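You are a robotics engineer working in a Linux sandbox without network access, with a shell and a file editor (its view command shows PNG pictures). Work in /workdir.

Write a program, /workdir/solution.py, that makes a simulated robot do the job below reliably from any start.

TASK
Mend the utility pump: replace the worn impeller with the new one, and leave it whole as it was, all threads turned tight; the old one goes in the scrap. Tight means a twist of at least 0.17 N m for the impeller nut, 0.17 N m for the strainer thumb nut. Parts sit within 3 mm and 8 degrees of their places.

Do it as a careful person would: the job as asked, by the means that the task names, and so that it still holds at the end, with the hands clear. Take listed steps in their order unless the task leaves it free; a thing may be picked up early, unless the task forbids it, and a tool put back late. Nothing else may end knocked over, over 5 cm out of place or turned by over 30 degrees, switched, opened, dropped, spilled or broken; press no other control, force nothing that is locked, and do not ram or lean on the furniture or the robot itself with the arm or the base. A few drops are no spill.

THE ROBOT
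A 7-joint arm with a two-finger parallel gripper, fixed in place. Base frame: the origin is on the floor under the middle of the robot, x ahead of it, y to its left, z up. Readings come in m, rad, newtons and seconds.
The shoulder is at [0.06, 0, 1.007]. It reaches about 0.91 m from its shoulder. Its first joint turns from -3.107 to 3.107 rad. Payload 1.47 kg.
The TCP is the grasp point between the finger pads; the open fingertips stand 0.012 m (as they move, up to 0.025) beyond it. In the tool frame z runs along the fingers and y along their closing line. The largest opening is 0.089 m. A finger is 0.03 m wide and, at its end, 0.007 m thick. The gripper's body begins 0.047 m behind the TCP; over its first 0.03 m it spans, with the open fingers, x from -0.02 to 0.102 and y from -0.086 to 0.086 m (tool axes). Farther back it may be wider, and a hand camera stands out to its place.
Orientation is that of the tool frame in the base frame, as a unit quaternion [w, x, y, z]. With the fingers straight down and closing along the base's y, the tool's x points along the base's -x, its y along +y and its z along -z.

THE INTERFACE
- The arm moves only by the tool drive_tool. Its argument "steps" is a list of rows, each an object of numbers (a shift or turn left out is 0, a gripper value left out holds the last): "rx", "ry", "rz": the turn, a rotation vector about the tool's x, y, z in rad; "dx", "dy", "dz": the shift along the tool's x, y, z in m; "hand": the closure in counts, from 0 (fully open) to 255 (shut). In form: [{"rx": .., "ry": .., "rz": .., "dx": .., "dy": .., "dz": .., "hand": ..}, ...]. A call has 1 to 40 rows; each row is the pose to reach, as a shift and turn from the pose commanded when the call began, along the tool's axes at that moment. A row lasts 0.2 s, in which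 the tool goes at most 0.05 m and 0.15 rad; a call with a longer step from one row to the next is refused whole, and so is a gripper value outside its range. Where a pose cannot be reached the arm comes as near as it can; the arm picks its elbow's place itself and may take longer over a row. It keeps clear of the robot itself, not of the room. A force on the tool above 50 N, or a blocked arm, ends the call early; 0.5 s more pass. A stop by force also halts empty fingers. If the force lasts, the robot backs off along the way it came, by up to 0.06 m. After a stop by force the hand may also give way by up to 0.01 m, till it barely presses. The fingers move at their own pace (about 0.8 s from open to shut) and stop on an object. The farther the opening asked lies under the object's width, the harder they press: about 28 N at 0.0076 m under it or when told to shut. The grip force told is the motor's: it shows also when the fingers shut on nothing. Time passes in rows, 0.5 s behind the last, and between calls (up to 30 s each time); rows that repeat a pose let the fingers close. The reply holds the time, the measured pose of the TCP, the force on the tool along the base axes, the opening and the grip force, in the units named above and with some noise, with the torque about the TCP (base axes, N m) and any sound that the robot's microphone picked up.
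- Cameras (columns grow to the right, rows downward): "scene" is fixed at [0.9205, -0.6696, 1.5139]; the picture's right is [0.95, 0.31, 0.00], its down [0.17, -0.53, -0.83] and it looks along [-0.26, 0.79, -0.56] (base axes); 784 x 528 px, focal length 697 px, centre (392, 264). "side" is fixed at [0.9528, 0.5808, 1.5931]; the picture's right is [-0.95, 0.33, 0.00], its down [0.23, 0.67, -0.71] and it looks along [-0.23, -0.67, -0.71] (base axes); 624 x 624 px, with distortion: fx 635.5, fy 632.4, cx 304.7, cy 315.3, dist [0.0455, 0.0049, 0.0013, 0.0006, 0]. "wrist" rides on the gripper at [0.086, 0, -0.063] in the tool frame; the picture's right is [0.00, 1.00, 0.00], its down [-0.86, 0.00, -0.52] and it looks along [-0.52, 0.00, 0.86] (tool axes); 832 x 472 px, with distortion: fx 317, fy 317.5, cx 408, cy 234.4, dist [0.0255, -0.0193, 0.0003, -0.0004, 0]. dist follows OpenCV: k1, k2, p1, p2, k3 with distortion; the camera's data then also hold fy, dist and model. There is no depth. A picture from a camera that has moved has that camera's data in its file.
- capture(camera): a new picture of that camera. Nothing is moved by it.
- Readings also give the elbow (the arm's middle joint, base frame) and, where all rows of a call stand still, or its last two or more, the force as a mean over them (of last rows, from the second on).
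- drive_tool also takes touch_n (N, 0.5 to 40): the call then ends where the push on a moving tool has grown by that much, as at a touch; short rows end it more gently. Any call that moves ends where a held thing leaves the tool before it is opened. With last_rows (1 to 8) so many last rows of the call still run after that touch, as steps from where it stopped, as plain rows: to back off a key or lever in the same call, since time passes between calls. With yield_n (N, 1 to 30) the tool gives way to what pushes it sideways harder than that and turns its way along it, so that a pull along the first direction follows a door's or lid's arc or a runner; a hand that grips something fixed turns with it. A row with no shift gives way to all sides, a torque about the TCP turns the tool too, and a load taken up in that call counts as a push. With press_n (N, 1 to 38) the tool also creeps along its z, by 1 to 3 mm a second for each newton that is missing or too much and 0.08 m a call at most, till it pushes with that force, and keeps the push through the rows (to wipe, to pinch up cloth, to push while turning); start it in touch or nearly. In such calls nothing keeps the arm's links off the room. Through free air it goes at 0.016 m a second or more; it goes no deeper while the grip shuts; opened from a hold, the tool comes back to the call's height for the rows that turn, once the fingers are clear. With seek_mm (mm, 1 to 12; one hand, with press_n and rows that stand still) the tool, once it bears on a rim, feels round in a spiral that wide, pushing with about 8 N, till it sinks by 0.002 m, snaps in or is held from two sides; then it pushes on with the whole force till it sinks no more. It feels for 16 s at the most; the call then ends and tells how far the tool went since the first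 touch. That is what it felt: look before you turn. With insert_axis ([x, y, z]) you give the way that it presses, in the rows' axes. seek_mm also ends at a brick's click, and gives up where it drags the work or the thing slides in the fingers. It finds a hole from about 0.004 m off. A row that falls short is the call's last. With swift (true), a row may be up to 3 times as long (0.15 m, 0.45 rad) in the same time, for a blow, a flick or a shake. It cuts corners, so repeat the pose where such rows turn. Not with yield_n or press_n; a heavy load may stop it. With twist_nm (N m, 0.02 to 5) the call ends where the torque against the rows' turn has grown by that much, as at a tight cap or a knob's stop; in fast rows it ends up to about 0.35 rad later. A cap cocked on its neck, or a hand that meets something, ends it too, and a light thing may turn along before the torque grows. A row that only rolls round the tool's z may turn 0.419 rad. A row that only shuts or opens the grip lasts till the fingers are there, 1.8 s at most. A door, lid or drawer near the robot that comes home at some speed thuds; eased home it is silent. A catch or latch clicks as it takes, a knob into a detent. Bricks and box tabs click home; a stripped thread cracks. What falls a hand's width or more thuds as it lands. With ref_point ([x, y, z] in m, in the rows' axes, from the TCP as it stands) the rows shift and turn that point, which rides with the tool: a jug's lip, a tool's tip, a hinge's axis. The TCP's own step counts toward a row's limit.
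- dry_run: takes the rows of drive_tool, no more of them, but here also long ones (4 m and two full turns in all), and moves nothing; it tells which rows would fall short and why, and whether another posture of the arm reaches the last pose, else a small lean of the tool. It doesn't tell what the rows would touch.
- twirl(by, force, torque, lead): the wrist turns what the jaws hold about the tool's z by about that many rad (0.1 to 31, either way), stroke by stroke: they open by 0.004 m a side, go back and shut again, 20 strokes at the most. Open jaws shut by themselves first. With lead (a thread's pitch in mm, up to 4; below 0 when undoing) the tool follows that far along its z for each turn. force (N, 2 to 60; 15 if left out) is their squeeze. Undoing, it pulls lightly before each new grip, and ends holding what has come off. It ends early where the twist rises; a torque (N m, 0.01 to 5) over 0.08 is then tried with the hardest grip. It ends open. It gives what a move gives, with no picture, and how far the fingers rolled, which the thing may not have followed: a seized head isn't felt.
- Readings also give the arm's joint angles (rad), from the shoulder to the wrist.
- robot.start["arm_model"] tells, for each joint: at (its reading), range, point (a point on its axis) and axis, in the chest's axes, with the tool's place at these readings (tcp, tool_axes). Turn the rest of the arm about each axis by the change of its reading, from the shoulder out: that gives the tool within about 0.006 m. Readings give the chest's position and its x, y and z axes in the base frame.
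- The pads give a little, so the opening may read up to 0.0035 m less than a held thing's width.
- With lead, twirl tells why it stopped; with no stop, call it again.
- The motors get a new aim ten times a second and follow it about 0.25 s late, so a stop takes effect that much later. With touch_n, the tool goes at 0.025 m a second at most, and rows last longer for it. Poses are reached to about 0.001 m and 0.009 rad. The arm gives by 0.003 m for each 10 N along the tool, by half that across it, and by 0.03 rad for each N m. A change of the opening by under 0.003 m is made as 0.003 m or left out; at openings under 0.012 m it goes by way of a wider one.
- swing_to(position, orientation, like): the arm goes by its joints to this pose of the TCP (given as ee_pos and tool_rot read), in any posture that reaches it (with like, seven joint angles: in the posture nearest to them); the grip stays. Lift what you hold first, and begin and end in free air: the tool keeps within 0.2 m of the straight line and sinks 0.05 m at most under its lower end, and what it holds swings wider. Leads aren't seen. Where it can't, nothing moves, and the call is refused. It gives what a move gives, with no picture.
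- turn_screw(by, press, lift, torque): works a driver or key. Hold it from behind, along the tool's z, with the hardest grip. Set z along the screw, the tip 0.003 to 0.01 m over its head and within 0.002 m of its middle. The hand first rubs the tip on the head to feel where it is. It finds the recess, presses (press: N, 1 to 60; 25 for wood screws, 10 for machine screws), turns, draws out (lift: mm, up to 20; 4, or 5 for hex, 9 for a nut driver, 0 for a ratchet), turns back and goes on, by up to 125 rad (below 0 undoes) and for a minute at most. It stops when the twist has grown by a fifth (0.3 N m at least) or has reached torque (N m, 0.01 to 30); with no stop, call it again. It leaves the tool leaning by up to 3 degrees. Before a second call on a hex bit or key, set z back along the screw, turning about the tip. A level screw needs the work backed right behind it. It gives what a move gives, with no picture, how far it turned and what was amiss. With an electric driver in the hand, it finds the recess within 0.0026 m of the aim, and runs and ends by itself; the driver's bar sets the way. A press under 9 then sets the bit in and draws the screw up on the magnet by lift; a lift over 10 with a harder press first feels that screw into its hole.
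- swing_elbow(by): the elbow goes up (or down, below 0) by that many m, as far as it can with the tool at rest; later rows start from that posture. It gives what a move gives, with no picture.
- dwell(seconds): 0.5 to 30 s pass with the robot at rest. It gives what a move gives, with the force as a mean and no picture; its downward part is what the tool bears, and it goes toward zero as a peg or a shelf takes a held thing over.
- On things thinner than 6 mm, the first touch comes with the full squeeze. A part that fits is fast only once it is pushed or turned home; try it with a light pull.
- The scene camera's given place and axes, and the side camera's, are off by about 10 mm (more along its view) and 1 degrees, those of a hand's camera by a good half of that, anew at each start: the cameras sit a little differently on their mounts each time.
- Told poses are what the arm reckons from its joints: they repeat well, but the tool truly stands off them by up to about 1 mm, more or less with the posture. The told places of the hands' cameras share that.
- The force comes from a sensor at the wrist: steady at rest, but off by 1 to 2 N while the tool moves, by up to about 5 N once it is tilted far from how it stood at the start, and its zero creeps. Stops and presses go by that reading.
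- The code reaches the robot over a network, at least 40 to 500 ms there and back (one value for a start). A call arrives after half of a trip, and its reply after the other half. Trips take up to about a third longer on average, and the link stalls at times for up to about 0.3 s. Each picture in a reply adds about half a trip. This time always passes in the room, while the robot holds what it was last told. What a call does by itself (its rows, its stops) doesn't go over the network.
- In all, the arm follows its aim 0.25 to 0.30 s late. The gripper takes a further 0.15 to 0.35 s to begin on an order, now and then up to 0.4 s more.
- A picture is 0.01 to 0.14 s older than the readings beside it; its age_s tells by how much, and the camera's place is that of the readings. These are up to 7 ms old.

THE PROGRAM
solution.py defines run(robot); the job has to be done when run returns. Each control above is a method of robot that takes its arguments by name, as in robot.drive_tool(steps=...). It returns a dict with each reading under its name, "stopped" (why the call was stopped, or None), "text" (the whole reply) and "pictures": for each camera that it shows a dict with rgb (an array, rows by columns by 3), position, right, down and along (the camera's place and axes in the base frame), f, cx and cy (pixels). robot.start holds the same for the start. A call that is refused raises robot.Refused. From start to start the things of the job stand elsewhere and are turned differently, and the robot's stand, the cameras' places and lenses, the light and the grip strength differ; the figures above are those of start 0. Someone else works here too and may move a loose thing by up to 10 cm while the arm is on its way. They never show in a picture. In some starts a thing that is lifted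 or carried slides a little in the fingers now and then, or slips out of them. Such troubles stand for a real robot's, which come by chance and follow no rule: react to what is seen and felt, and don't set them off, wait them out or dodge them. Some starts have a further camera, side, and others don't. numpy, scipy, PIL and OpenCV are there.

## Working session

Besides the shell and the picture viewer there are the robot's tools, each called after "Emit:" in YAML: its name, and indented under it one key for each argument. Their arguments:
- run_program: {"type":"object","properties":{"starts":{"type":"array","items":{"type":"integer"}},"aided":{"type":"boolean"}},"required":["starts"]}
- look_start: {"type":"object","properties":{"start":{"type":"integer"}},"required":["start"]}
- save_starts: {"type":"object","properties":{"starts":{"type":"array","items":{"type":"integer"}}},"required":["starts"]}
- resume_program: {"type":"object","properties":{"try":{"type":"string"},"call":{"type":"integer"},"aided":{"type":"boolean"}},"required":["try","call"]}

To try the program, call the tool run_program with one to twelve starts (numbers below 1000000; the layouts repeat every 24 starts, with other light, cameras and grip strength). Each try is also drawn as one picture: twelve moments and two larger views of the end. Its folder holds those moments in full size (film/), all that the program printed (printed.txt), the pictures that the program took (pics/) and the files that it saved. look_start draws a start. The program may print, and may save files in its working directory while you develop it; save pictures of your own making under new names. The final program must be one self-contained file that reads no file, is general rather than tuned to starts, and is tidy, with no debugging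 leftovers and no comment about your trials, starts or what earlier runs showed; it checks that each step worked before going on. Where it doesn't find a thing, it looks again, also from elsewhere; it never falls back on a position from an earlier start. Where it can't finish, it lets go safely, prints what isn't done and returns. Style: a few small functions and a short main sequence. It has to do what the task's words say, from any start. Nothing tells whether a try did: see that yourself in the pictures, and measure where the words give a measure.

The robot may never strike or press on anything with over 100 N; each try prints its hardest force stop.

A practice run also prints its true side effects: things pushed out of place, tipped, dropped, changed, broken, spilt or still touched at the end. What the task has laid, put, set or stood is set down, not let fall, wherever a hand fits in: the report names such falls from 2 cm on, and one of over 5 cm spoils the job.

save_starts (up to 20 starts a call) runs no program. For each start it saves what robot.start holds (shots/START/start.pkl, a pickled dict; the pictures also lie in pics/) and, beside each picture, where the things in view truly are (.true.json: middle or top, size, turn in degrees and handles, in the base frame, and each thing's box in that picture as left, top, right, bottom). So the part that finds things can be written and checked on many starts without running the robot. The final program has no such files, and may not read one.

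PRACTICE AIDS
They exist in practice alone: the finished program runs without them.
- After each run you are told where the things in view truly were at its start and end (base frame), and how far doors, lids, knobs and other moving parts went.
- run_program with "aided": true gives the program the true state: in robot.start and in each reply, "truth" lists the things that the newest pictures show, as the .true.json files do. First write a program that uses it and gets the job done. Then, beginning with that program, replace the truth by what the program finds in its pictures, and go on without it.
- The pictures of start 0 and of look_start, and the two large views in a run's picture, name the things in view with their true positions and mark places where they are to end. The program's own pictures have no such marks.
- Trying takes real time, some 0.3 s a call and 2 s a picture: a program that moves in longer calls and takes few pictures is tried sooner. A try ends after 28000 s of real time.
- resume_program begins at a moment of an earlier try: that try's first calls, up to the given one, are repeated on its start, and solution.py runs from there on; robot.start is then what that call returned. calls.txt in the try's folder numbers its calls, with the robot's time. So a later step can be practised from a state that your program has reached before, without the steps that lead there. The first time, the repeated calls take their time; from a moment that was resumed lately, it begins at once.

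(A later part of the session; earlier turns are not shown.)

View /tmp/a.png

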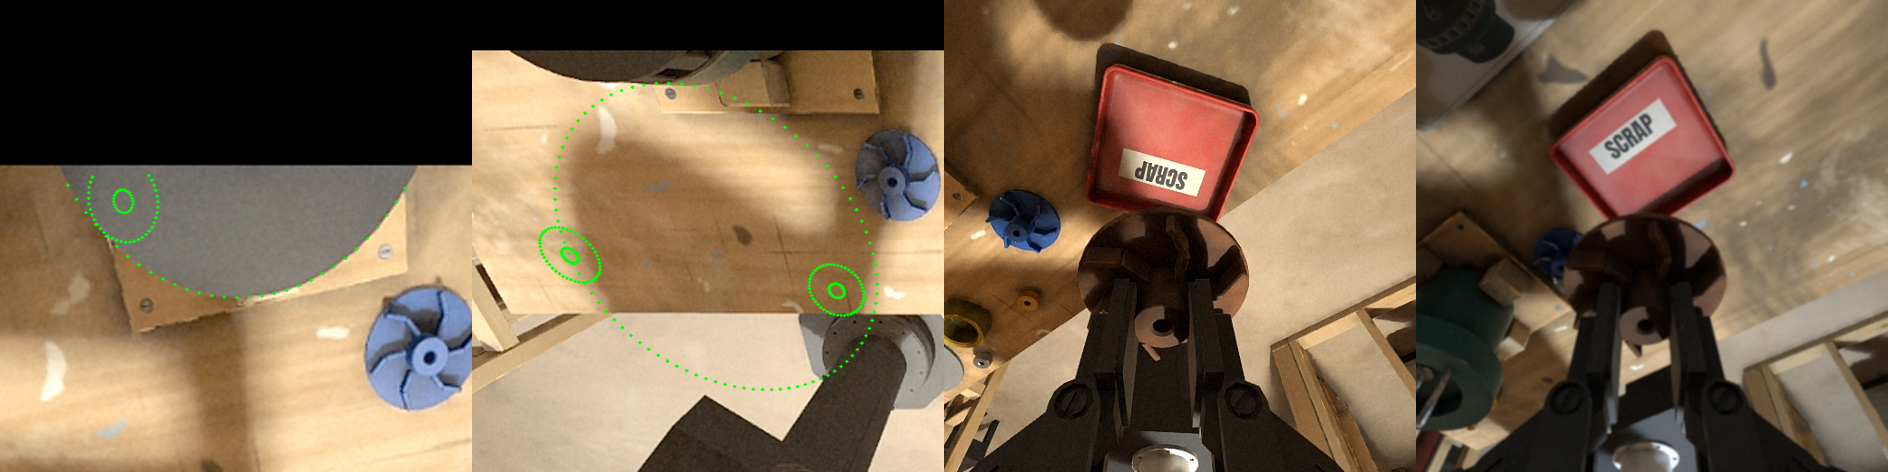

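```bash
cd /workdir && wc -l dev/main.py && cat dev/main.py
```

```text
843 dev/main.py
"""Mends the utility pump: strips it, scraps the worn impeller, fits the new one and builds it up again.

Parts are found by fitting their edges to pictures from the wrist camera, which is first calibrated on the pump.
A pose is x, y, z, yaw and a small lean about the base's x and y. A part's origin is the middle of its underside.
The pump's own frame has x to the right along its two studs, y away from the robot and z up from the bench.
"""
from contextlib import suppress
from dataclasses import dataclass, field

import cv2
import numpy as np
from scipy.optimize import least_squares
from scipy.spatial.transform import Rotation

UP = np.array([0.0, 0.0, 1.0])
SHOULDER = np.array([0.06, 0.0, 1.007])
WIDE_OPEN = 0.089
USUAL_BENCH_HEIGHT = 0.74   # only aims the first looks; the true height is felt
PUMP_HEIGHT = 0.181
CLEAR_HEIGHT = 0.2          # whatever moves sideways stays this high over the bench
STUD_OFFSET = 0.056
THREAD_LENGTH = 0.006
THREAD_PITCH = 0.001
TIGHT = 0.25                # N m, with a margin over the 0.17 asked for
TRAY_SIZE = np.array([0.122, 0.132])
TRAY_HEIGHT, TRAY_FLOOR = 0.022, 0.004
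BENCH_CORNER = (-0.29, -0.255)  # nothing is set down to the left or in front of this, in the pump's frame
WRIST_RANGE = 2.6
EDGE_FLOOR = 0.015          # colour gradients weaker than this are grain
FAIR_FIT, GOOD_FIT = 0.4, 0.5   # agreement needed where a part is expected, and elsewhere
ATTEMPTS = 8
VIEWPOINTS = ((0, 0, 0), (0, 0.08, 1.3), (0, 0.08, -1.3), (-0.13, 0.08, 0), (0.13, 0.08, 0), (0, 0.04, 2.6))


class Unfinished(Exception):
    """The job cannot go on."""


class Slipped(Exception):
    """The part is no longer between the fingers."""


# ---------------------------------------------------------------- geometry

def wrap(angle, period=2 * np.pi):
    return (angle + period / 2) % period - period / 2


def heading(angle):
    return np.stack([np.cos(angle), np.sin(angle), 0 * angle], -1)


def at_height(point, z):
    return np.array([point[0], point[1], z])


def apart(a, b):
    """The level distance between points."""
    return np.linalg.norm(a[..., :2] - b[..., :2], axis=-1)


def azimuth(point):
    return np.arctan2(point[1] - SHOULDER[1], point[0] - SHOULDER[0])


def make_pose(position, yaw=0.0):
    return np.array([*position, yaw, 0.0, 0.0])


def turn_of(pose):
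    return (Rotation.from_rotvec([pose[4], pose[5], 0]) * Rotation.from_rotvec(pose[3] * UP)).as_matrix()


def on_pose(pose, points):
    return np.asarray(points) @ turn_of(pose).T + pose[:3]


def floor_plan(centre, reach, cell):
    """A level square grid of points around the centre."""
    steps = cell * np.arange(-np.ceil(reach / cell), np.ceil(reach / cell) + 1)
    x, y = np.meshgrid(steps, steps)
    return np.stack([x, y, 0 * x], -1) + centre[:3]


def peaks(grid, votes, count, spacing):
    votes = votes.copy()
    for _ in range(count):
        if np.isfinite(votes.max()):
            best = grid[np.unravel_index(votes.argmax(), votes.shape)]
            yield best
            votes[apart(grid, best) < spacing] = -np.inf


def fingertip(width):
    """How far the fingertips stand beyond the TCP at this opening."""
    return np.interp(width, [0.022, 0.035, 0.05, 0.07, 0.089], [0.025, 0.0245, 0.0226, 0.0187, 0.012])


# ---------------------------------------------------------------- the parts

def ring(radius, z, x=0.0, wall=0):
    """Edge samples (point, tangent, wall normal); the foot of a wall shows only where it faces the camera."""
    out = heading(np.linspace(0, 2 * np.pi, int(np.clip(4000 * radius, 24, 90)), endpoint=False))
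    return np.hstack([radius * out + [x, 0, z], np.cross(UP, out), wall * out])


def ridge(corners, half_width, z, count, yaw=0.0):
    """Edge samples on both sides of a raised strip that runs through the corners."""
    turn = turn_of(make_pose((0, 0, 0), yaw))[:, :2]
    rows = []
    for start, end in zip(corners, corners[1:]):
        along = turn @ np.subtract(end, start) / np.hypot(*np.subtract(end, start))
        for point in np.linspace(start, end, count + 2)[1:-1] @ turn.T + z * UP:
            rows += [[*(point + side * np.cross(UP, along)), *along, 0, 0, 0] for side in (-half_width, half_width)]
    return np.array(rows)


def at_studs(radius, z):
    return np.vstack([ring(radius, z, x) for x in (-STUD_OFFSET, STUD_OFFSET)])


@dataclass(eq=False)
class Kind:
    rings: list             # edges that look the same at every yaw
    marks: list = ()        # edges that tell the yaw
    period: float = 0.0     # the turn after which the marks repeat
    hold: float = 0.0       # the TCP's height over the underside when it is gripped
    width: float = 0.0      # what the opening reads then
    squeeze: float = 0.02   # how far under that width the fingers are sent
    threaded: bool = False

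    def __post_init__(self):
        self.rings, self.edges = np.vstack(self.rings), np.vstack([*self.rings, *self.marks])
        self.radius, self.height = np.hypot(*self.edges[:, :2].T).max(), self.edges[:, 2].max()
        self.opening = self.width + 0.018


HANDLE = ridge([(0, -0.026), (0, 0.026)], 0.0069, 0.047, 12)
VANES = [ridge([(0.0065, 0.013), (0.0087, 0.0225), (0.0029, 0.034)], 0.0016, 0.014, 5, k * np.pi / 3) for k in range(6)]

THUMB_NUT = Kind([ring(0.0119, 0.014), ring(0.0033, 0.014), ring(0.0111, 0.0034, wall=1)],
                 hold=0.027, width=0.0221, threaded=True)
IMPELLER_NUT = Kind([ring(0.011, 0.014), ring(0.0034, 0.014), ring(0.0105, 0.0039, wall=1)],
                    hold=0.027, width=0.0203, threaded=True)
STRAINER = Kind([ring(0.07, 0.031)], [at_studs(0.0036, 0.031), HANDLE], np.pi, hold=0.058, width=0.0141)
SLEEVE = Kind([ring(0.0292, 0.024), ring(0.0213, 0.024), ring(0.0293, 0, wall=1)],
              hold=0.026, width=0.0568, squeeze=0.005)
PLATE = Kind([ring(0.07, 0.004), ring(0.0207, 0.022), ring(0.0158, 0.022)], [at_studs(0.0036, 0.004)], np.pi,
             hold=0.03, width=0.0387)
IMPELLER = Kind([ring(0.036, 0.0037), ring(0.0109, 0.026), ring(0.0034, 0.026)], VANES, np.pi / 3,
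                hold=0.0415, width=0.021)
WHOLE_PUMP = Kind([ring(0.07, 0.165)], [at_studs(0.0119, 0.179), at_studs(0.0033, 0.179)], np.pi)

# What covers the impeller, from the outside in, with each part's seat in the pump's frame.
COVERS = [("left thumb nut", THUMB_NUT, (-STUD_OFFSET, 0, 0.165)),
          ("right thumb nut", THUMB_NUT, (STUD_OFFSET, 0, 0.165)),
          ("strainer foot", STRAINER, (0, 0, 0.134)),
          ("filter sleeve", SLEEVE, (0, 0, 0.134)),
          ("suction plate", PLATE, (0, 0, 0.13)),
          ("impeller nut", IMPELLER_NUT, (0, 0, 0.14))]
IMPELLER_SEAT = (0, 0, 0.114)

# Round stand-ins (x, y, top, radius) in the pump's frame: the pump, its outlet, its cradle and the chart behind it.
FIXTURES = np.array([(0, 0, PUMP_HEIGHT, 0.072), (0.03, 0.1, 0.14, 0.03), (0, 0, 0.01, 0.115),
                     *((x, 0.18, 0.27, 0.09) for x in np.arange(0.03, 0.55, 0.08))])


@dataclass(eq=False)
class Part:
    name: str
    kind: Kind
    seat: np.ndarray
    pose: np.ndarray            # where it was last seen, or left
    spot: np.ndarray = None     # the place on the bench that is kept free for it

    @property
    def seated(self):
        return apart(self.pose, self.seat) < 0.003 and abs(self.pose[2] - self.seat[2]) < 0.01


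# ---------------------------------------------------------------- pictures

def camera_axes(picture):
    return np.array([picture[axis] for axis in ("right", "down", "along")], float).T


def sample(image, pixels):
    pixels = np.asarray(pixels, np.float32)
    return cv2.remap(image, pixels[..., 0], pixels[..., 1], cv2.INTER_LINEAR, borderMode=cv2.BORDER_REPLICATE)


def edge_tensor(tones):
    """Per pixel: the double-angle direction of the colour gradient, and its energy."""
    red, green, blue = cv2.split(cv2.GaussianBlur(tones, (0, 0), 1.0))
    channels = cv2.merge([(red + 2 * green + blue) / 4, 1.5 * (red - green), 1.5 * (blue - green)])
    gx, gy = (cv2.Sobel(channels, -1, *order, scale=1 / 8) for order in ((1, 0), (0, 1)))
    xx, yy, xy = ((a * b).sum(2) for a, b in ((gx, gx), (gy, gy), (gx, gy)))
    return cv2.merge([xx - yy, 2 * xy, xx + yy])


class View:
    """A picture with its camera; mount corrects the camera's told place and axes."""

    def __init__(self, picture, mount=np.zeros(6), hand=None):
        self.picture, self.hand = picture, hand
        self.tones = np.log(picture["rgb"].astype(np.float32) + 10)
        self.edges = edge_tensor(self.tones)
        self.set_mount(mount)

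    def set_mount(self, mount):
        told = camera_axes(self.picture)
        self.eye = self.picture["position"] + told @ mount[:3]
        self.axes = told @ Rotation.from_rotvec(mount[3:]).as_matrix()

    def project(self, points):
        x, y, depth = np.moveaxis((points - self.eye) @ self.axes, -1, 0)
        x, y = (np.clip(value / np.maximum(depth, 1e-3), -1.6, 1.6) for value in (x, y))
        k1, k2, p1, p2, k3 = self.picture.get("dist", np.zeros(5))
        r2 = x * x + y * y
        gain = 1 + r2 * (k1 + r2 * (k2 + r2 * k3))
        x, y = x * gain + 2 * p1 * x * y + p2 * (r2 + 2 * x * x), y * gain + 2 * p2 * x * y + p1 * (r2 + 2 * y * y)
        f = self.picture["f"]
        return np.stack([f * x + self.picture["cx"], self.picture.get("fy", f) * y + self.picture["cy"]], -1)

    def shows(self, points):
        """Which points lie in the picture and not behind a finger."""
        pixels = self.project(points)
        shown = ((pixels > 4) & (pixels < np.array(self.tones.shape[1::-1]) - 5)).all(-1)
        if self.hand:
            tcp, axes, width = self.hand
            eye, ray = (self.eye - tcp) @ axes, (points - self.eye) @ axes
            for x in (0.016, 0.0, -0.016):
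                share = np.clip((x - eye[0]) / np.minimum(ray[..., 0], -1e-6), 0, 1)
                px, py, pz = np.moveaxis(eye + share[..., None] * ray, -1, 0)
                behind, aside = fingertip(width) + 0.002 - pz, np.abs(py) - width / 2
                shown &= ~((abs(px) < 0.017) & (behind > 0) & (aside > -0.001) & (aside < 0.009 + 0.4 * behind))
        return shown

    def colour(self, name, points):
        """Which points of a grid show in this colour. Wood and greys differ only in warmth, paints also in tint."""
        red, green, blue = cv2.split(sample(cv2.GaussianBlur(self.tones, (0, 0), 1.0), self.project(points)))
        warmth = 0.55 * (red - green) - 0.83 * (blue - green)
        tint = 0.83 * (red - green) + 0.55 * (blue - green)
        tests = {"red": tint > 0.25,
                 "teal": (tint < -0.08) & (abs(warmth) < 0.3),
                 "black": (green < np.median(self.tones[..., 1])) & (abs(warmth) < 0.35) & (abs(tint) < 0.12),
                 "wood": (warmth > 0.15) & (warmth < 0.85) & (abs(tint) < 0.15)}
        return (tests[name] & self.shows(points)).astype(np.float32)


# ---------------------------------------------------------------- fitting edges

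def placed(view, edges, pose):
    """The edge samples that show at this pose: their points, their pixels and their normals in the picture."""
    turn, points = turn_of(pose), on_pose(pose, edges[:, :3])
    sight = (view.eye - points) / np.linalg.norm(view.eye - points, axis=1, keepdims=True)
    keep = view.shows(points) & ((edges[:, 6:] @ turn.T * sight).sum(1) >= 0.15 * edges[:, 6:].any(1))
    pixels = view.project(points[keep])
    tangents = view.project(points[keep] + 1e-4 * edges[keep, 3:6] @ turn.T) - pixels
    normals = tangents[:, ::-1] * [1, -1] / (np.linalg.norm(tangents, axis=1, keepdims=True) + 1e-9)
    return edges[keep, :3], pixels, normals


def match(view, edges, pose, span):
    """For each sample, the nearest clear edge within span pixels: points, pixels, normals and weights."""
    points, pixels, normals = placed(view, edges, pose)
    if not len(points):
        return points, pixels, normals, np.zeros(0)
    offsets = np.arange(-span - 0.5, span + 0.6, 0.5)
    cos2, sin2, energy = cv2.split(sample(view.edges, pixels[:, None] + offsets[:, None] * normals[:, None]))
    nx, ny = normals[:, :1], normals[:, 1:]
    aligned = cos2 * (nx * nx - ny * ny) + sin2 * 2 * nx * ny
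    clarity = np.maximum(aligned / (energy + EDGE_FLOOR ** 2), 0)[:, 1:-1]
    size = np.sqrt(np.maximum(energy + aligned, 0))
    before, here, after = size[:, :-2], size[:, 1:-1], size[:, 2:]
    merit = ((here > before) & (here >= after)) * np.sqrt(here) * clarity * np.exp(-(offsets[1:-1] / span) ** 2)
    best = np.arange(len(points)), merit.argmax(1)
    shift = offsets[1:-1][best[1]] + 0.25 * (after - before)[best] / np.maximum((2 * here - before - after)[best], 1e-9)
    return points, pixels + np.clip(shift, -span, span)[:, None] * normals, normals, (merit[best] > 0) * clarity[best]


def misfit(view, pose, matches):
    points, pixels, normals, weights = matches
    return weights * ((view.project(on_pose(pose, points)) - pixels) * normals).sum(1)


def agreement(view, edges, pose):
    """The share of the visible edges that the picture bears out."""
    matches = match(view, edges, pose, 2)
    weights = matches[3]
    off = misfit(view, pose, matches) / np.maximum(weights, 1e-6)
    return (weights * np.exp(-(off / 1.5) ** 2)).sum() / max(len(weights), 0.4 * len(edges))


def settle(residuals, start):
    """Robust least squares; the numbers are scaled so that 1 is a likely size for each."""
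    return least_squares(lambda x: np.append(residuals(x), x), start, loss="soft_l1", f_scale=0.5, max_nfev=25).x


def refine(view, edges, pose, slack, spans=(4, 3, 2)):
    """Moves the pose onto the picture's edges; slack is how far each of its numbers may be off."""
    ways = np.diag(slack)[np.flatnonzero(slack)]
    step = np.zeros(len(ways))
    for span in spans:
        matches = match(view, edges, pose + step @ ways, span)
        step = settle(lambda x: misfit(view, pose + x @ ways, matches), step)
    return pose + step @ ways


def ring_votes(view, rings, centre, reach):
    """A grid around the centre, and how well the rings fit the picture at each of its points."""
    cell = max(np.linalg.norm(view.eye - centre[:3]) / view.picture["f"], reach / 250)
    half = int(np.hypot(*rings[:, :2].T).max() / cell) + 2
    grid = floor_plan(centre, reach + half * cell, cell)
    rings = rings[rings[:, 6:] @ (view.eye - centre[:3]) >= 0]
    votes, seen = np.zeros((2, *grid.shape[:2]), np.float32)
    for z in np.unique(rings[:, 2]):
        tensor = edge_tensor(sample(view.tones, view.project(grid + z * UP)))
        shown = view.shows(grid + z * UP).astype(np.float32)
        kernels = np.zeros((3, 2 * half + 1, 2 * half + 1), np.float32)
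        x, y, _, tx, ty = rings[rings[:, 2] == z, :5].T
        cells = np.rint(y / cell).astype(int) + half, np.rint(x / cell).astype(int) + half
        for kernel, value in zip(kernels, (ty * ty - tx * tx, -2 * tx * ty, 1)):
            np.add.at(kernel, cells, value)
< truncated lines 327-518 >

def spot_pump(arm):
    """Finds the pump roughly: a guess from the fixed cameras, borne out by the wrist camera."""
    cameras = [name for name in arm.robot.start["pictures"] if name != "wrist"]
    for _ in range(2):
        views = [View(arm.robot.capture(camera=name)["pictures"][name]) for name in cameras]
        ahead = at_height(SHOULDER + 0.5 * heading(azimuth(arm.position)), USUAL_BENCH_HEIGHT)
        for guess in pump_guesses(views)[:3] + [ahead]:
            near, height = make_pose(guess, azimuth(guess) - np.pi / 2), guess[2] + 0.37
            arm.swing(at_height(guess, height))
            pump = search(arm, near, height, azimuth(guess), lambda view: find_pump(view, near, 0.2))
            if pump is not None:
                return pump
    raise Unfinished("the pump is not to be seen")


def circle_pump(arm, pump):
    """Pictures of the pump from all round, each with the pose that it shows."""
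    sightings = []
    for aside, height, turn in ((0, 0.27, -2.2), (0, 0.24, -1.1), (0.07, 0.27, 0), (0, 0.235, 0),
                                (-0.07, 0.27, 0), (0, 0.24, 1.1), (0, 0.27, 2.2)):
        arm.move(on_pose(pump, (aside, 0, height)), azimuth(pump) + turn)
        view = arm.look()
        sightings.append((view, find_pump(view, pump, 0.04)))
    return [(view, pose) for view, pose in sightings if pose is not None]


def feel_height(arm, pump):
    """The pump's pose with its height set right, from a touch on the strainer's handle."""
    handle = on_pose(pump, (0, 0, PUMP_HEIGHT + fingertip(0)))
    arm.rise(handle[2] + 0.04)
    arm.move(handle + 0.04 * UP, wrist_yaw(pump[3] + np.pi / 2, pump))
    arm.set_fingers(0.014)
    arm.set_fingers(0)
    if not arm.feel(handle - 0.04 * UP):
        raise Unfinished("the pump is not felt where it was seen")
    pump = pump + make_pose((arm.position[2] - handle[2]) * UP)
    arm.rise(pump[2] + CLEAR_HEIGHT + 0.03)
    return pump


def calibrate(arm, pump):
    """Solves for the pump's pose and the wrist camera's mount, so that all pictures of the pump agree."""
    sightings = circle_pump(arm, pump)
    if len(sightings) < 4:
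        raise Unfinished("the pump does not show clearly")
    views, poses = zip(*sightings)
    rough = feel_height(arm, np.median(poses, 0))

    def apply(x):
        arm.mount = x[:6] * [0.005, 0.005, 0.015, 0.01, 0.01, 0.01]
        for view in views:
            view.set_mount(arm.mount)
        return rough + make_pose((0.01 * x[6], 0.01 * x[7], 0), 0.05 * x[8])

    def misfits(x):
        pose = apply(x)
        return np.concatenate([misfit(view, pose, found) for view, found in zip(views, matches)])

    x = np.zeros(9)
    for _ in range(5):
        matches = [match(view, WHOLE_PUMP.edges, pose, 2) for view, pose in zip(views, poses)]
        x = settle(misfits, x)
        poses = [apply(x)] * len(views)
    if np.median([agreement(view, WHOLE_PUMP.edges, poses[0]) for view in views]) < FAIR_FIT:
        raise Unfinished("the pictures of the pump do not agree")
    return poses[0]


@dataclass
class Bench:
    """What is known of the work place."""
    pump: np.ndarray
    tray: np.ndarray = None
    parts: list = field(default_factory=list)
    views: list = field(default_factory=list)
    clutter: list = field(default_factory=list)

    @property
    def clear(self):
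        return self.pump[2] + CLEAR_HEIGHT

    def pose(self, point):
        return make_pose(on_pose(self.pump, point), self.pump[3])

    def obstacles(self, but):
        """Round stand-ins (x, y, top, radius) for all but one part, counting the places that are kept free."""
        rows = [*np.c_[on_pose(self.pump, FIXTURES[:, :3]), FIXTURES[:, 3]], *self.clutter]
        if self.tray is not None:
            rows.append((*self.tray[:3] + TRAY_HEIGHT * UP, np.linalg.norm(TRAY_SIZE) / 2))
        for part in self.parts:
            place = part.spot if part.seated else part.pose
            if part is not but and place is not None:
                rows.append((*place[:3] + part.kind.height * UP, part.kind.radius))
        return np.array(rows)

    def free_spot(self, part):
        """The best place for a part: bare bench, in easy reach, with room for the hand."""
        radius, obstacles = part.kind.radius, self.obstacles(part)
        plan = floor_plan(np.zeros(3), 0.35, 0.005)
        grid = on_pose(self.pump, plan)
        bare = cv2.blur(np.max([view.colour("wood", grid) for view in self.views], 0), (int(radius / 0.0025) + 3,) * 2)
        gap = (apart(grid[:, :, None], obstacles) - obstacles[:, 3]).min(-1) - radius
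        reach = abs(apart(grid, SHOULDER) - 0.47)
        allowed = (gap > 0.008) & (reach < 0.19) & (apart(grid, self.pump) > 0.17)
        allowed &= (plan[..., :2] - radius > BENCH_CORNER).all(-1)
        merit = 0.4 * bare + 10 * np.minimum(gap, 0.035) + 3 * np.minimum(apart(grid, self.pump), 0.215)
        merit -= 0.3 * apart(plan, np.array([-0.2, 0])) + 2 * np.maximum(reach, 0.13)
        if not allowed.any():
            raise Unfinished(f"there is no room on the bench for the {part.name}")
        return make_pose(next(peaks(grid, np.where(allowed, merit, -np.inf), 1, radius)), self.pump[3])

    def hand_yaw(self, part, place, period):
        """Of the grips on a part that lie a period apart, the one with most room for the hand and the least turn."""
        side = part.kind.opening / 2 + 0.004
        hand = np.array([(0, side, -0.025, 0.016), (0, -side, -0.025, 0.016), (0, side + 0.02, 0.015, 0.02),
                         (0, -side - 0.02, 0.015, 0.02), (0, 0.055, 0.04, 0.03), (0, -0.055, 0.04, 0.03),
                         (0.075, 0, 0.04, 0.045)])
        obstacles = self.obstacles(part)

        def cost(turn):
            yaw = place[3] + np.pi / 2 + turn
            points = on_pose(make_pose(place[:3] + part.kind.hold * UP, yaw), hand[:, :3])[:, None]
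            gaps = apart(points, obstacles) - hand[:, 3:] - obstacles[:, 3]
            crowding = (np.maximum(0.015 - gaps, 0) * (obstacles[:, 2] > points[..., 2])).sum()
            return crowding + 0.008 * abs(turn) + (abs(wrap(yaw - azimuth(place))) > WRIST_RANGE)

        turn = min(wrap(np.arange(0, 2 * np.pi - 0.01, period or np.pi / 12)), key=cost)
        return wrist_yaw(place[3] + np.pi / 2 + turn, place)


def locate_tray(arm, bench):
    near = bench.pose((0.2, -0.03, 0)) if bench.tray is None else bench.tray
    tray = search(arm, near, bench.clear + 0.06, azimuth(near), lambda view: find_tray(view, near, 0.35))
    if tray is None:
        raise Unfinished("the scrap tray is not to be seen")
    bench.tray = tray
    return tray + make_pose(TRAY_FLOOR * UP)


def locate(arm, bench, part):
    """Finds a loose part: where it was, elsewhere on the bench, or on the pump."""
    others = [other for other in bench.parts if other is not part and (other.kind is part.kind or not other.seated)]
    places = [(part.pose, 0.015), (make_pose(at_height(part.pose, bench.pump[2]), part.pose[3]), 0.3),
              (part.seat + make_pose(THREAD_LENGTH * part.kind.threaded * UP), 0.001),
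              (make_pose(at_height(bench.pump, part.seat[2]), part.pose[3]), 0.065)]

    def spot(view):
        poses = (find(view, part.kind, near, reach, others) for near, reach in places)
        return next((pose for pose in poses if pose is not None), None)

    arm.rise(bench.clear + 0.025)
    yaw = bench.hand_yaw(part, part.pose, part.kind.period)
    pose = search(arm, part.pose, bench.clear + 0.03 + 0.06 * (apart(part.pose, bench.pump) < 0.1), yaw, spot)
    if pose is None:
        raise Unfinished(f"the {part.name} is not to be seen")
    part.pose = pose


def survey(arm, pump):
    """Looks over the bench, finds the tray and the new impeller, and keeps a place free for each cover."""
    bench = Bench(pump)
    covers = [Part(name, kind, bench.pose(seat), bench.pose(seat)) for name, kind, seat in COVERS]
    worn = Part("worn impeller", IMPELLER, bench.pose(IMPELLER_SEAT), bench.pose(IMPELLER_SEAT))
    new = Part("new impeller", IMPELLER, bench.pose(IMPELLER_SEAT), bench.pose((0.15, -0.12, 0)))
    arm.set_fingers(WIDE_OPEN)
    for point in ((-0.19, 0.05, 0.33), (0.08, -0.13, 0.33)):
        arm.move(on_pose(pump, point), wrist_yaw(pump[3] + np.pi / 2, pump))
        bench.views.append(arm.look())
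    locate(arm, bench, new)
    locate_tray(arm, bench)
    bench.parts = [*covers, worn, new]
    for part in sorted(covers, key=lambda part: -part.kind.radius):
        part.spot = bench.free_spot(part)
    return bench


# ---------------------------------------------------------------- handling the parts

def reach_for(arm, bench, part):
    """Brings the open fingers down around a part, looking at a loose one on the way; False if it has moved."""
    kind, yaw = part.kind, bench.hand_yaw(part, part.pose, part.kind.period)
    arm.move(at_height(part.pose, bench.clear + 0.03), yaw)
    arm.set_fingers(kind.opening)
    for above in (0.025,) if part.seated else (0.07, 0.025):
        arm.move(part.pose[:3] + (kind.hold + above) * UP, yaw)
        pose = part.pose if part.seated else find(arm.look(), kind, part.pose, 0.015)
        if pose is None or apart(pose, part.pose) > 0.005:
            return False
        part.pose, yaw = pose, yaw + pose[3] - part.pose[3]
    return not arm.feel(part.pose[:3] + kind.hold * UP, yaw)


def lift(arm, bench, part):
    """Grips the part that the fingers stand around, unscrewing it if need be, and raises it clear of everything."""
    if part.kind.threaded and part.seated:
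        arm.twirl(-1)
    else:
        arm.set_fingers(part.kind.width - part.kind.squeeze)
    arm.hold(part)
    arm.rise(bench.clear + part.kind.hold)


def set_down(arm, bench, part, choose_place):
    """Lowers the held part till something bears it at the expected height; tells whether it is then seen there."""
    kind = part.kind
    for leeway in (0.009, 0.013, 0.022, 0.022):
        place = choose_place()
        yaw, rest = bench.hand_yaw(part, place, 0), place[:3] + kind.hold * UP
        arm.move(at_height(place, bench.clear + kind.hold), yaw)
        arm.move(rest + 0.055 * UP, yaw)
        if arm.feel(rest - 0.012 * UP, yaw) and arm.position[2] < rest[2] + leeway:
            break
        bench.clutter.append((*place[:3], kind.radius))
        arm.rise(bench.clear + kind.hold)
    else:
        raise Unfinished(f"nothing bears the {part.name} where it should")
    part.pose = make_pose(at_height(arm.position, place[2]), arm.yaw - np.pi / 2)
    arm.set_fingers(kind.opening)
    arm.rise(rest[2] + 0.07)
    seen = find(arm.look(), kind, part.pose, 0.015)
    arm.rise(bench.clear + 0.03)
    if seen is None:
        locate(arm, bench, part)
    else:
        part.pose = seen


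def park(arm, bench, part):
    """Sets the held part aside on the bench."""
    set_down(arm, bench, part, lambda: bench.free_spot(part))
    part.spot = None
    return not part.seated


def scrap(arm, bench, part):
    """Sets the held part down in the scrap tray, and looks whether it lies there."""
    set_down(arm, bench, part, lambda: locate_tray(arm, bench))
    return apart(part.pose, locate_tray(arm, bench)) < 0.035


def insert(arm, bench, part):
    """Lowers the held part into its seat, or a nut onto the start of its thread; tells whether it went in."""
    kind = part.kind
    arm.move(at_height(part.seat, bench.clear + kind.hold), wrist_yaw(part.seat[3] + np.pi / 2, part.seat))
    held = find_held(arm.look(), kind, make_pose(arm.position - kind.hold * UP, arm.yaw - np.pi / 2))
    entry = part.seat[:3] + THREAD_LENGTH * kind.threaded * UP
    goal, yaw = entry + arm.position - held[:3], arm.yaw + wrap(part.seat[3] - held[3])
    goal[2] = max(goal[2], entry[2] + fingertip(arm.width))
    arm.move(at_height(goal, arm.position[2]), yaw)
    arm.feel(goal - 0.005 * UP, yaw)
    for _ in range(3):
        if arm.position[2] > goal[2] + 0.003:
            arm.seek()
    return arm.position[2] < goal[2] + 0.003 and apart(arm.position, goal) < 0.005


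def tighten(arm, part):
    """Runs a nut down its thread; tells whether it came tight, and only after the thread's whole length."""
    arm.move(part.seat[:3] + (THREAD_LENGTH + part.kind.hold) * UP)
    report, turns = arm.twirl(1, torque=TIGHT)
    return "torque asked" in report and turns > THREAD_LENGTH / THREAD_PITCH - 2


def fit(arm, bench, part):
    """Puts the held part into the pump. One that doesn't go in is set aside, to be taken afresh."""
    if not insert(arm, bench, part):
        arm.rise(bench.clear + part.kind.hold)
        park(arm, bench, part)
        return False
    part.pose = part.seat
    arm.set_fingers(part.kind.opening)
    return not part.kind.threaded or tighten(arm, part)


def handle(arm, bench, put, part):
    """Takes a part from wherever it is and puts it where it belongs, afresh each time that fails."""
    for attempt in range(ATTEMPTS):
        if attempt or not part.seated:
            arm.set_fingers(WIDE_OPEN)
            locate(arm, bench, part)
        done = False
        try:
            if reach_for(arm, bench, part):
                lift(arm, bench, part)
                done = put(arm, bench, part)
        except Slipped:
            if apart(arm.position, part.pose) > 0.01 or not part.seated:
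                part.pose = make_pose(at_height(arm.position, bench.pump[2]), arm.yaw - np.pi / 2)
            arm.set_fingers(part.kind.opening)
        arm.rise(bench.clear + 0.03)
        if done:
            return
    raise Unfinished(f"the {part.name} would not go where it belongs")


def check_whole(arm, bench):
    yaw = bench.pump[3] + np.pi / 2
    if search(arm, bench.pump, bench.clear + 0.07, yaw, lambda view: find(view, WHOLE_PUMP, bench.pump, 0.002)) is None:
        raise Unfinished("the pump does not look whole")


def withdraw(arm, bench):
    """Sets down whatever is still held, and takes the hand well clear."""
    with suppress(Unfinished, Slipped, arm.robot.Refused):
        if arm.held:
            arm.rise(bench.clear + arm.held.kind.hold)
            park(arm, bench, arm.held)
    with suppress(Unfinished, Slipped, arm.robot.Refused):
        arm.rise(USUAL_BENCH_HEIGHT + 0.35)


def run(robot):
    arm, bench, steps = Arm(robot), None, None
    try:
        bench = survey(arm, calibrate(arm, spot_pump(arm)))
        *covers, worn, new = bench.parts
        steps = [(park, part) for part in covers] + [(scrap, worn)] + [(fit, part) for part in (new, *covers[::-1])]
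        while steps:
            handle(arm, bench, *steps[0])
            steps.pop(0)
        check_whole(arm, bench)
        print("The pump is mended and the worn impeller is in the scrap tray.")
    except (Unfinished, robot.Refused) as trouble:
        left = "the whole job" if steps is None else ", ".join(f"{put.__name__} the {part.name}" for put, part in steps)
        print(f"Stopped, because {trouble}. Not done: {left or 'the last check'}.")
    withdraw(arm, bench)
```

```bash
cd /workdir && cat dev/hook.py; cat dev/t_plan.py; cat dev/tl.py; cat dev/lg.sh; ls runs | tail -20
```

```text
# ---------------------------------------------------------------- dev hook
import pickle as _pk, sys as _sys, time as _time
class _Spy:
    def __init__(s, robot):
        s._r = robot; s.start = robot.start; s.Refused = robot.Refused; s.n = 0; s.truth = robot.start.get('truth'); s.log = open('log.txt', 'w'); s.meta = {}
        s.last = robot.start
    def __getattr__(s, name):
        f = getattr(s._r, name)
        def call(**kw):
            fr = _sys._getframe(1); who = []; part = ''
            while fr and fr.f_code.co_name not in ('run', '<module>'):
                who.append(fr.f_code.co_name)
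                p = fr.f_locals.get('part')
                if p is not None and not part: part = getattr(p, 'name', '')
                fr = fr.f_back
            who = [w for w in who if not w.startswith('<')]
            r = f(**kw); s.n += 1
            if 'ee_pos' in r: s.last = r
            L = [l for l in r['text'].split('\n') if not l.startswith(('chest', 'elbow', 'truth', 'joints allow', 'mean force'))]
            txt = ' | '.join(L).replace('wrist_', '').replace("; the commanded pose now lies on the row's line, as far along as the tool got", '')
            a = {k: v for k, v in kw.items() if k not in ('steps', 'orientation', 'like')}
            s.log.write('%d %s [%s] %s %s :: %s\n' % (s.n, name, part, '<'.join(who[:4]), a or '', txt if name != 'capture' else '')); s.log.flush()
            if name == 'capture':
                if r.get('truth') is not None: s.truth = r['truth']
                pic = dict(r['pictures'][kw['camera']]); rgb = pic.pop('rgb')
                cv2.imwrite('p%03d.png' % s.n, rgb[..., ::-1])
                s.meta[s.n] = dict(pic=pic, cam=kw['camera'], truth=r.get('truth'), who=who, part=part, read={k: s.last[k] for k in ('ee_pos', 'tool_rot', 'grip_width', 'grip_force', 't', 'joint angles')})
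                _pk.dump(s.meta, open('meta.pkl', 'wb'))
            return r
        return call
_run = run
def run(robot):
    global SPY
    SPY = _Spy(robot); t0 = _time.time()
    try: _run(SPY)
    finally: print('real %.0f s, cpu %.0f s' % (_time.time() - t0, _time.process_time()))
from tl import *
import json
class V:
    def colour(s,n,g): return np.ones(g.shape[:2],np.float32)
ims=[]
for s in range(24):
    T=sum([(lambda T:T if isinstance(T,list) else T.get('things',T))(json.load(open(f))) for f in glob.glob(f'/workdir/shots/{s}/pics/*.true.json')],[]); g=lambda n:[t for t in T if t['name']==n][0]
    t=g('strainer foot'); b=Bench(make_pose(at_height(t['centre'],.74),np.radians(t['yaw'])),make_pose(at_height(g('scrap')['top'],.74))); b.views=[V()]
    covers=[Part(n,k,b.pose(q),b.pose(q)) for n,k,q in COVERS]; new=Part('new',IMPELLER,b.pose(IMPELLER_SEAT),tpose(g('new impeller'))); worn=Part('worn',IMPELLER,b.pose(IMPELLER_SEAT),b.pose(IMPELLER_SEAT)); b.parts=covers+[new,worn]
    for p in sorted(covers,key=lambda p:-p.kind.radius): p.spot=b.free_spot(p)
    im=np.full((270,320,3),255,np.uint8); px=lambda q:tuple(((((q[:3]-b.pump[:3])@turn_of(b.pump))[:2]*[1,-1]+[.35,.3])*400).astype(int).tolist())
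    cv2.rectangle(im,px(on_pose(b.pump,(-.31,-.27,0))),px(on_pose(b.pump,(.6,.42,0))),(150,100,0))
    for r in (.28,.66): cv2.circle(im,px(SHOULDER),int(r*400),(200,200,200))
    def hand(p,place,period):
        y=b.hand_yaw(p,place,period); cv2.line(im,px(place),px(place[:3]+.1*heading(y)),(255,0,0)); cv2.line(im,px(place[:3]-.03*heading(y+1.57)),px(place[:3]+.03*heading(y+1.57)),(255,0,0)); return y
    for p in covers:
        assert abs(wrap(b.hand_yaw(p,p.seat,p.kind.period)-b.pump[3]-np.pi/2))<1e-6,(s,p.name)
        q=b.free_spot(p); y=hand(p,q,0); p.pose=make_pose(q[:3],y-np.pi/2); p.spot=None
    for p in covers:
        d=wrap(b.hand_yaw(p,p.pose,p.kind.period)-p.pose[3]-np.pi/2)
        if abs(d)>1e-3: print(s,p.name,d)
    hand(new,new.pose,IMPELLER.period); hand(worn,b.tray+make_pose(.004*UP,b.pump[3]-b.tray[3]),0)
    for o in b.obstacles(None): cv2.circle(im,px(o),int(o[3]*400),(0,0,0))
    cv2.putText(im,str(s),(3,15),0,.5,(0,0,255)); ims.append(im)
tile(ims,6)
import time
from geo import *
from main import *
np.set_printoptions(precision=2,suppress=True,linewidth=200)
T0=Rotation.from_rotvec(np.radians([-24.43,-24.43,87.53])).as_matrix()
def hand_of(e):
    r=e['read']; w,*x=r['tool_rot']; return np.array(r['ee_pos']),Rotation.from_quat([*x,w]).as_matrix(),r['grip_width']
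def view2(e,mount=np.zeros(6)):
    p=pic_of(e); tcp,ax,w=hand_of(e); p['position']=tcp+camera_axes(p)@T0.T@np.array([.0862,0,-.0631]); return View(p,mount,(tcp,ax,w))
mounts=load('/workdir/dev/mounts2.pkl')
KIND={'strainer thumb nut':THUMB_NUT,'impeller nut':IMPELLER_NUT,'inlet filter sleeve':SLEEVE,'suction plate':PLATE,'strainer foot':STRAINER,'new impeller':IMPELLER,'worn impeller':IMPELLER}
def tpose(t): return make_pose(np.array(t['centre'])-KIND[t['name']].height/2*UP,np.radians(t['yaw']))
def overlay(view,edges,pose,size=300,half=None):
    rows,px,n=placed(view,edges,pose)
    c=view.project(pose[:3]) if not len(px) else (px.min(0)+px.max(0))/2
    half=half or (max(np.ptp(px,axis=0).max()*0.7,25) if len(px) else 100)
    im=crop(view.picture['rgb'],c,half,size); im=(255*(im/max(np.percentile(im,99),40)).clip(0,1)**0.7).astype(np.uint8)
    for p in (px-c)*size/2/half+size/2: cv2.circle(im,(int(p[0]*8),int(p[1]*8)),8,(0,255,0),-1,cv2.LINE_AA,3)
    return im
#!/bin/bash
# lg.sh run from to
sed -n "$2,$3p" $1/log.txt | sed 's/joint angles: \[[^]]*\]//; s/tool_rot: \[[^]]*\]//; s/drive_tool/dt/; s/|  |/|/g; s/the force on the tool changed by as much as was asked/touch/; s/grip_//g; s/ee_pos: //' | cut -c1-${4:-250}
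003_start0
004_start23
005_start23
006_start23
007_start23
008_start23
009_start23
010_start23
011_start16
011_start2
011_start5
011_start7
```

```bash
cd /workdir && sed -n 325,520p dev/main.py
```

```text
        scale = shown / (tensor[..., 2] + (1.5 * EDGE_FLOOR) ** 2)
        votes += sum(cv2.filter2D(tensor[..., k] * scale, -1, kernels[k]) for k in (0, 1))
        seen += cv2.filter2D(shown, -1, kernels[2])
    inner = slice(half, -half), slice(half, -half)
    return grid[inner], (votes / np.maximum(seen, 0.6 * len(rings)))[inner]


def fit_kind(view, kind, pose, height_slack=0.0):
    """Centres a part's model on the picture and turns it to match: the agreement and the pose."""
    pose = refine(view, kind.rings, pose, [0.003, 0.003, height_slack, 0, 0, 0])
    if kind.period:
        turned = [pose + make_pose((0, 0, 0), turn) for turn in np.arange(-kind.period / 2, kind.period / 2, 0.025)]
        pose = max(turned, key=lambda pose: agreement(view, kind.edges[len(kind.rings):], pose))
        pose = refine(view, kind.edges, pose, [0.003, 0.003, height_slack, 0.03, 0, 0])
    return agreement(view, kind.edges, pose), pose


def find(view, kind, near, reach, others=()):
    """The pose of such a part at the height of near and within reach of it, or None; others are known things."""
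    grid, votes = ring_votes(view, kind.rings, near, reach)
    for other in others:
        votes[apart(grid, other.pose) < other.kind.radius] = -np.inf
    fits = [fit_kind(view, kind, make_pose(point, near[3])) for point in peaks(grid, votes, 4, 0.006)]
    score, pose = max(fits, key=lambda fit: fit[0], default=(0, near))
    return pose if score > (FAIR_FIT if apart(pose, near) < 0.003 else GOOD_FIT) else None


def find_pump(view, near, reach):
    """The pose of the whole pump, at whatever height it shows, or None."""
    rim, best = STRAINER.rings, []
    for z in near[2] + np.arange(-0.04, 0.041, 0.008):
        grid, votes = ring_votes(view, rim, at_height(near, z + PUMP_HEIGHT - STRAINER.height), reach)
        best.append((votes.max(), *at_height(next(peaks(grid, votes, 1, reach)), z)))
    fits = [fit_kind(view, WHOLE_PUMP, make_pose(point, near[3]), 0.01) for _, *point in sorted(best)[-3:]]
    score, pose = max(fits, key=lambda fit: fit[0])
    return pose if score > FAIR_FIT else None


def find_held(view, kind, expected):
    """Where the part sits between the fingers; the expected pose if the picture doesn't tell."""
    slack = [0.002, 0.002, 0.001, 0.03 * bool(kind.period), 0.01, 0.01]
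    poses = [refine(view, kind.edges, expected + make_pose(slide * UP), slack, (8, 5, 3, 2))
             for slide in np.arange(-0.009, 0.01, 0.003)]
    scores = [agreement(view, kind.edges, pose) - 8 * np.linalg.norm((pose - expected)[:3]) for pose in poses]
    return poses[np.argmax(scores)] if max(scores) > 0.8 * FAIR_FIT else expected


def find_tray(view, near, reach):
    """The middle of the scrap tray, a rectangle that is red just inside its outline and not outside, or None."""
    grid = floor_plan(near[:3] + TRAY_HEIGHT * UP, reach, 0.002)
    red = (2 * view.colour("red", grid) - view.shows(grid)).astype(np.float32)
    patch, fits = floor_plan(np.zeros(3), 0.11, 0.002), []
    for yaw in np.arange(0, np.pi, 0.1):
        outside = (abs(patch @ turn_of(make_pose(UP, yaw)))[..., :2] - TRAY_SIZE / 2).max(-1)
        inner, outer = abs(outside + 0.01) < 0.01, abs(outside - 0.01) < 0.01
        votes = cv2.filter2D(red, -1, (inner / inner.sum() - outer / outer.sum()) / 2, borderType=cv2.BORDER_CONSTANT)
        fits.append((votes.max(), *at_height(next(peaks(grid, votes, 1, reach)), near[2])))
    score, *middle = max(fits)
    return make_pose(middle, near[3]) if score > 0.6 else None


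def pump_guesses(views):
    """Places where the fixed cameras show a black top over a teal body, the likeliest first."""
    grid = floor_plan(at_height(SHOULDER, USUAL_BENCH_HEIGHT), 0.75, 0.01)
    guesses = []
    for view in views:
        facing = np.arctan2(view.eye[1] - grid[..., 1], view.eye[0] - grid[..., 0])
        top = [view.colour("black", grid + 0.04 * heading(angle) + 0.165 * UP) for angle in np.arange(0, 6, 0.7)]
        body = [view.colour("teal", grid + radius * heading(facing + angle) + z * UP)
                for radius, z in ((0.069, 0.115), (0.05, 0.075)) for angle in (-1, -0.5, 0, 0.5, 1)]
        votes = cv2.GaussianBlur(np.mean(top, 0) * np.mean(body, 0), (0, 0), 1.0)
        votes *= abs(apart(grid, SHOULDER) - 0.52) < 0.25
        guesses += [(votes[apart(grid, point) < 0.001].max(), *point) for point in peaks(grid, votes, 2, 0.15)]
    return [np.array(point) for score, *point in sorted(guesses, reverse=True) if score > 0.03]


# ---------------------------------------------------------------- the arm

def upright(yaw):
    """The tool pointing down, with its camera on the side that yaw points to."""
    return Rotation.from_rotvec(yaw * UP) * Rotation.from_rotvec([np.pi, 0, 0])


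def lean_to_reach(point):
    """The least outward lean of the tool, as a rotation vector, that brings the point within the arm's reach."""
    lean = np.arange(0, 0.6, 0.01)
    out = apart(point, SHOULDER) - 0.076 * np.cos(lean) - 0.247 * np.sin(lean)
    up = point[2] - SHOULDER[2] + 0.247 * np.cos(lean) - 0.076 * np.sin(lean)
    return lean[np.maximum(np.hypot(out, up), 0.638).argmin()] * heading(azimuth(point) - np.pi / 2)


def wrist_yaw(yaw, point):
    """The nearest yaw that the last joint allows over this point."""
    return azimuth(point) + np.clip(wrap(yaw - azimuth(point)), -WRIST_RANGE, WRIST_RANGE)


class Arm:
    """The robot with its latest readings. Yaw runs on past half a turn, as the last joint does."""

    def __init__(self, robot):
        self.robot, self.mount, self.held = robot, np.zeros(6), None
        self.note(robot.start)
        camera = robot.start["pictures"]["wrist"]
        self.camera_offset = (camera["position"] - self.position) @ camera_axes(camera)

    def note(self, reply):
        w, x, y, z = reply["tool_rot"]
        self.position, self.turn = np.array(reply["ee_pos"]), Rotation.from_quat([x, y, z, w])
        self.width = reply["grip_width"]
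        side, by_joints = self.turn.apply([1, 0, 0]), azimuth(self.position) - reply["joint angles"][6]
        self.yaw = by_joints + wrap(np.arctan2(side[1], side[0]) - by_joints)
        if self.held:
            self.hold(self.held)
        return reply

    def hold(self, part):
        """Checks that the opening is that of the part; every later reading is checked too, till it is let go."""
        self.held = part if abs(self.width - part.kind.width) < 0.003 else None
        if not self.held:
            raise Slipped

    def look(self):
        picture = self.robot.capture(camera="wrist")["pictures"]["wrist"]
        picture = dict(picture, position=self.position + camera_axes(picture) @ self.camera_offset)
        return View(picture, self.mount, (self.position, self.turn.as_matrix(), self.width))

    def swing(self, point):
        """Goes over a point with the elbow up and the camera outward."""
        x, y, z, w = (Rotation.from_rotvec(lean_to_reach(point)) * upright(azimuth(point))).as_quat().tolist()
        self.note(self.robot.swing_to(position=point.tolist(), orientation=[w, x, y, z],
                                      like=[float(azimuth(point)), 0.1, 0, 1.5, 0, 1.4, 0]))

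    def drive(self, point, yaw, step, **options):
        """Goes along a straight line; returns why it was stopped, if it was."""
        start = np.array([*self.position, self.yaw, *(self.turn * upright(self.yaw).inv()).as_rotvec()])
        way = np.array([*point[:3], self.yaw if yaw is None else yaw, *lean_to_reach(point)]) - start
        count = int(max(np.linalg.norm(way[:3]) / step, (abs(way[3]) + np.linalg.norm(way[4:])) / 0.13)) + 1
        for first in range(0, count, 20):
            rows = []
            for pose in (start + way * (k + 1) / count for k in range(first, min(first + 20, count))):
                shift = self.turn.inv().apply(pose[:3] - self.position)
                turn = (self.turn.inv() * Rotation.from_rotvec(pose[4:]) * upright(pose[3])).as_rotvec()
                rows.append(dict(zip(("dx", "dy", "dz", "rx", "ry", "rz"), map(float, (*shift, *turn)))))
            stopped = self.note(self.robot.drive_tool(steps=rows, **options))["stopped"]
            if stopped:
                return stopped
        return None

    def move(self, point, yaw=None, step=0.04):
        stopped = self.drive(point, yaw, step)
        if stopped:
            raise Unfinished(f"the arm met something ({stopped})")

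    def feel(self, point, yaw=None):
        """Goes slowly toward the point; tells whether it touched something on the way."""
        return bool(self.drive(point, yaw, 0.04, touch_n=3.5))

    def rise(self, z):
        if self.position[2] < z - 0.005:
            self.move(at_height(self.position, z), step=0.02)

    def seek(self):
        self.note(self.robot.drive_tool(steps=[{}] * 3, press_n=8, seek_mm=3))

    def set_fingers(self, width):
        self.held = None
        if abs(width - self.width) > 0.003:
            self.note(self.robot.drive_tool(steps=[{"hand": float(np.clip(255 * (1 - width / 0.0905), 0, 255))}]))

    def twirl(self, way, **options):
        """Turns a nut on (1) or off (-1) till the wrist reports a stop; returns that report and the turns made."""
        rolled = 0.0
        for _ in range(4):
            reply = self.note(self.robot.twirl(by=31 * way, lead=1000 * THREAD_PITCH * way, force=30, **options))
            rolled += way * reply["fingers rolled"]
            if reply["stopped"]:
                break
        return reply["stopped"] or "", rolled / (2 * np.pi)


def search(arm, near, height, yaw, spot):
    """Looks at a place from one viewpoint after another till spot finds something in the picture."""
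    for aside, higher, turn in VIEWPOINTS:
        point = at_height(near, height + higher) + aside * heading(azimuth(near) + np.pi / 2)
        arm.move(point, wrist_yaw(yaw + turn, point))
        found = spot(arm.look())
        if found is not None:
            return found
    return None


# ---------------------------------------------------------------- the pump and the bench

def spot_pump(arm):
    """Finds the pump roughly: a guess from the fixed cameras, borne out by the wrist camera."""
    cameras = [name for name in arm.robot.start["pictures"] if name != "wrist"]
```

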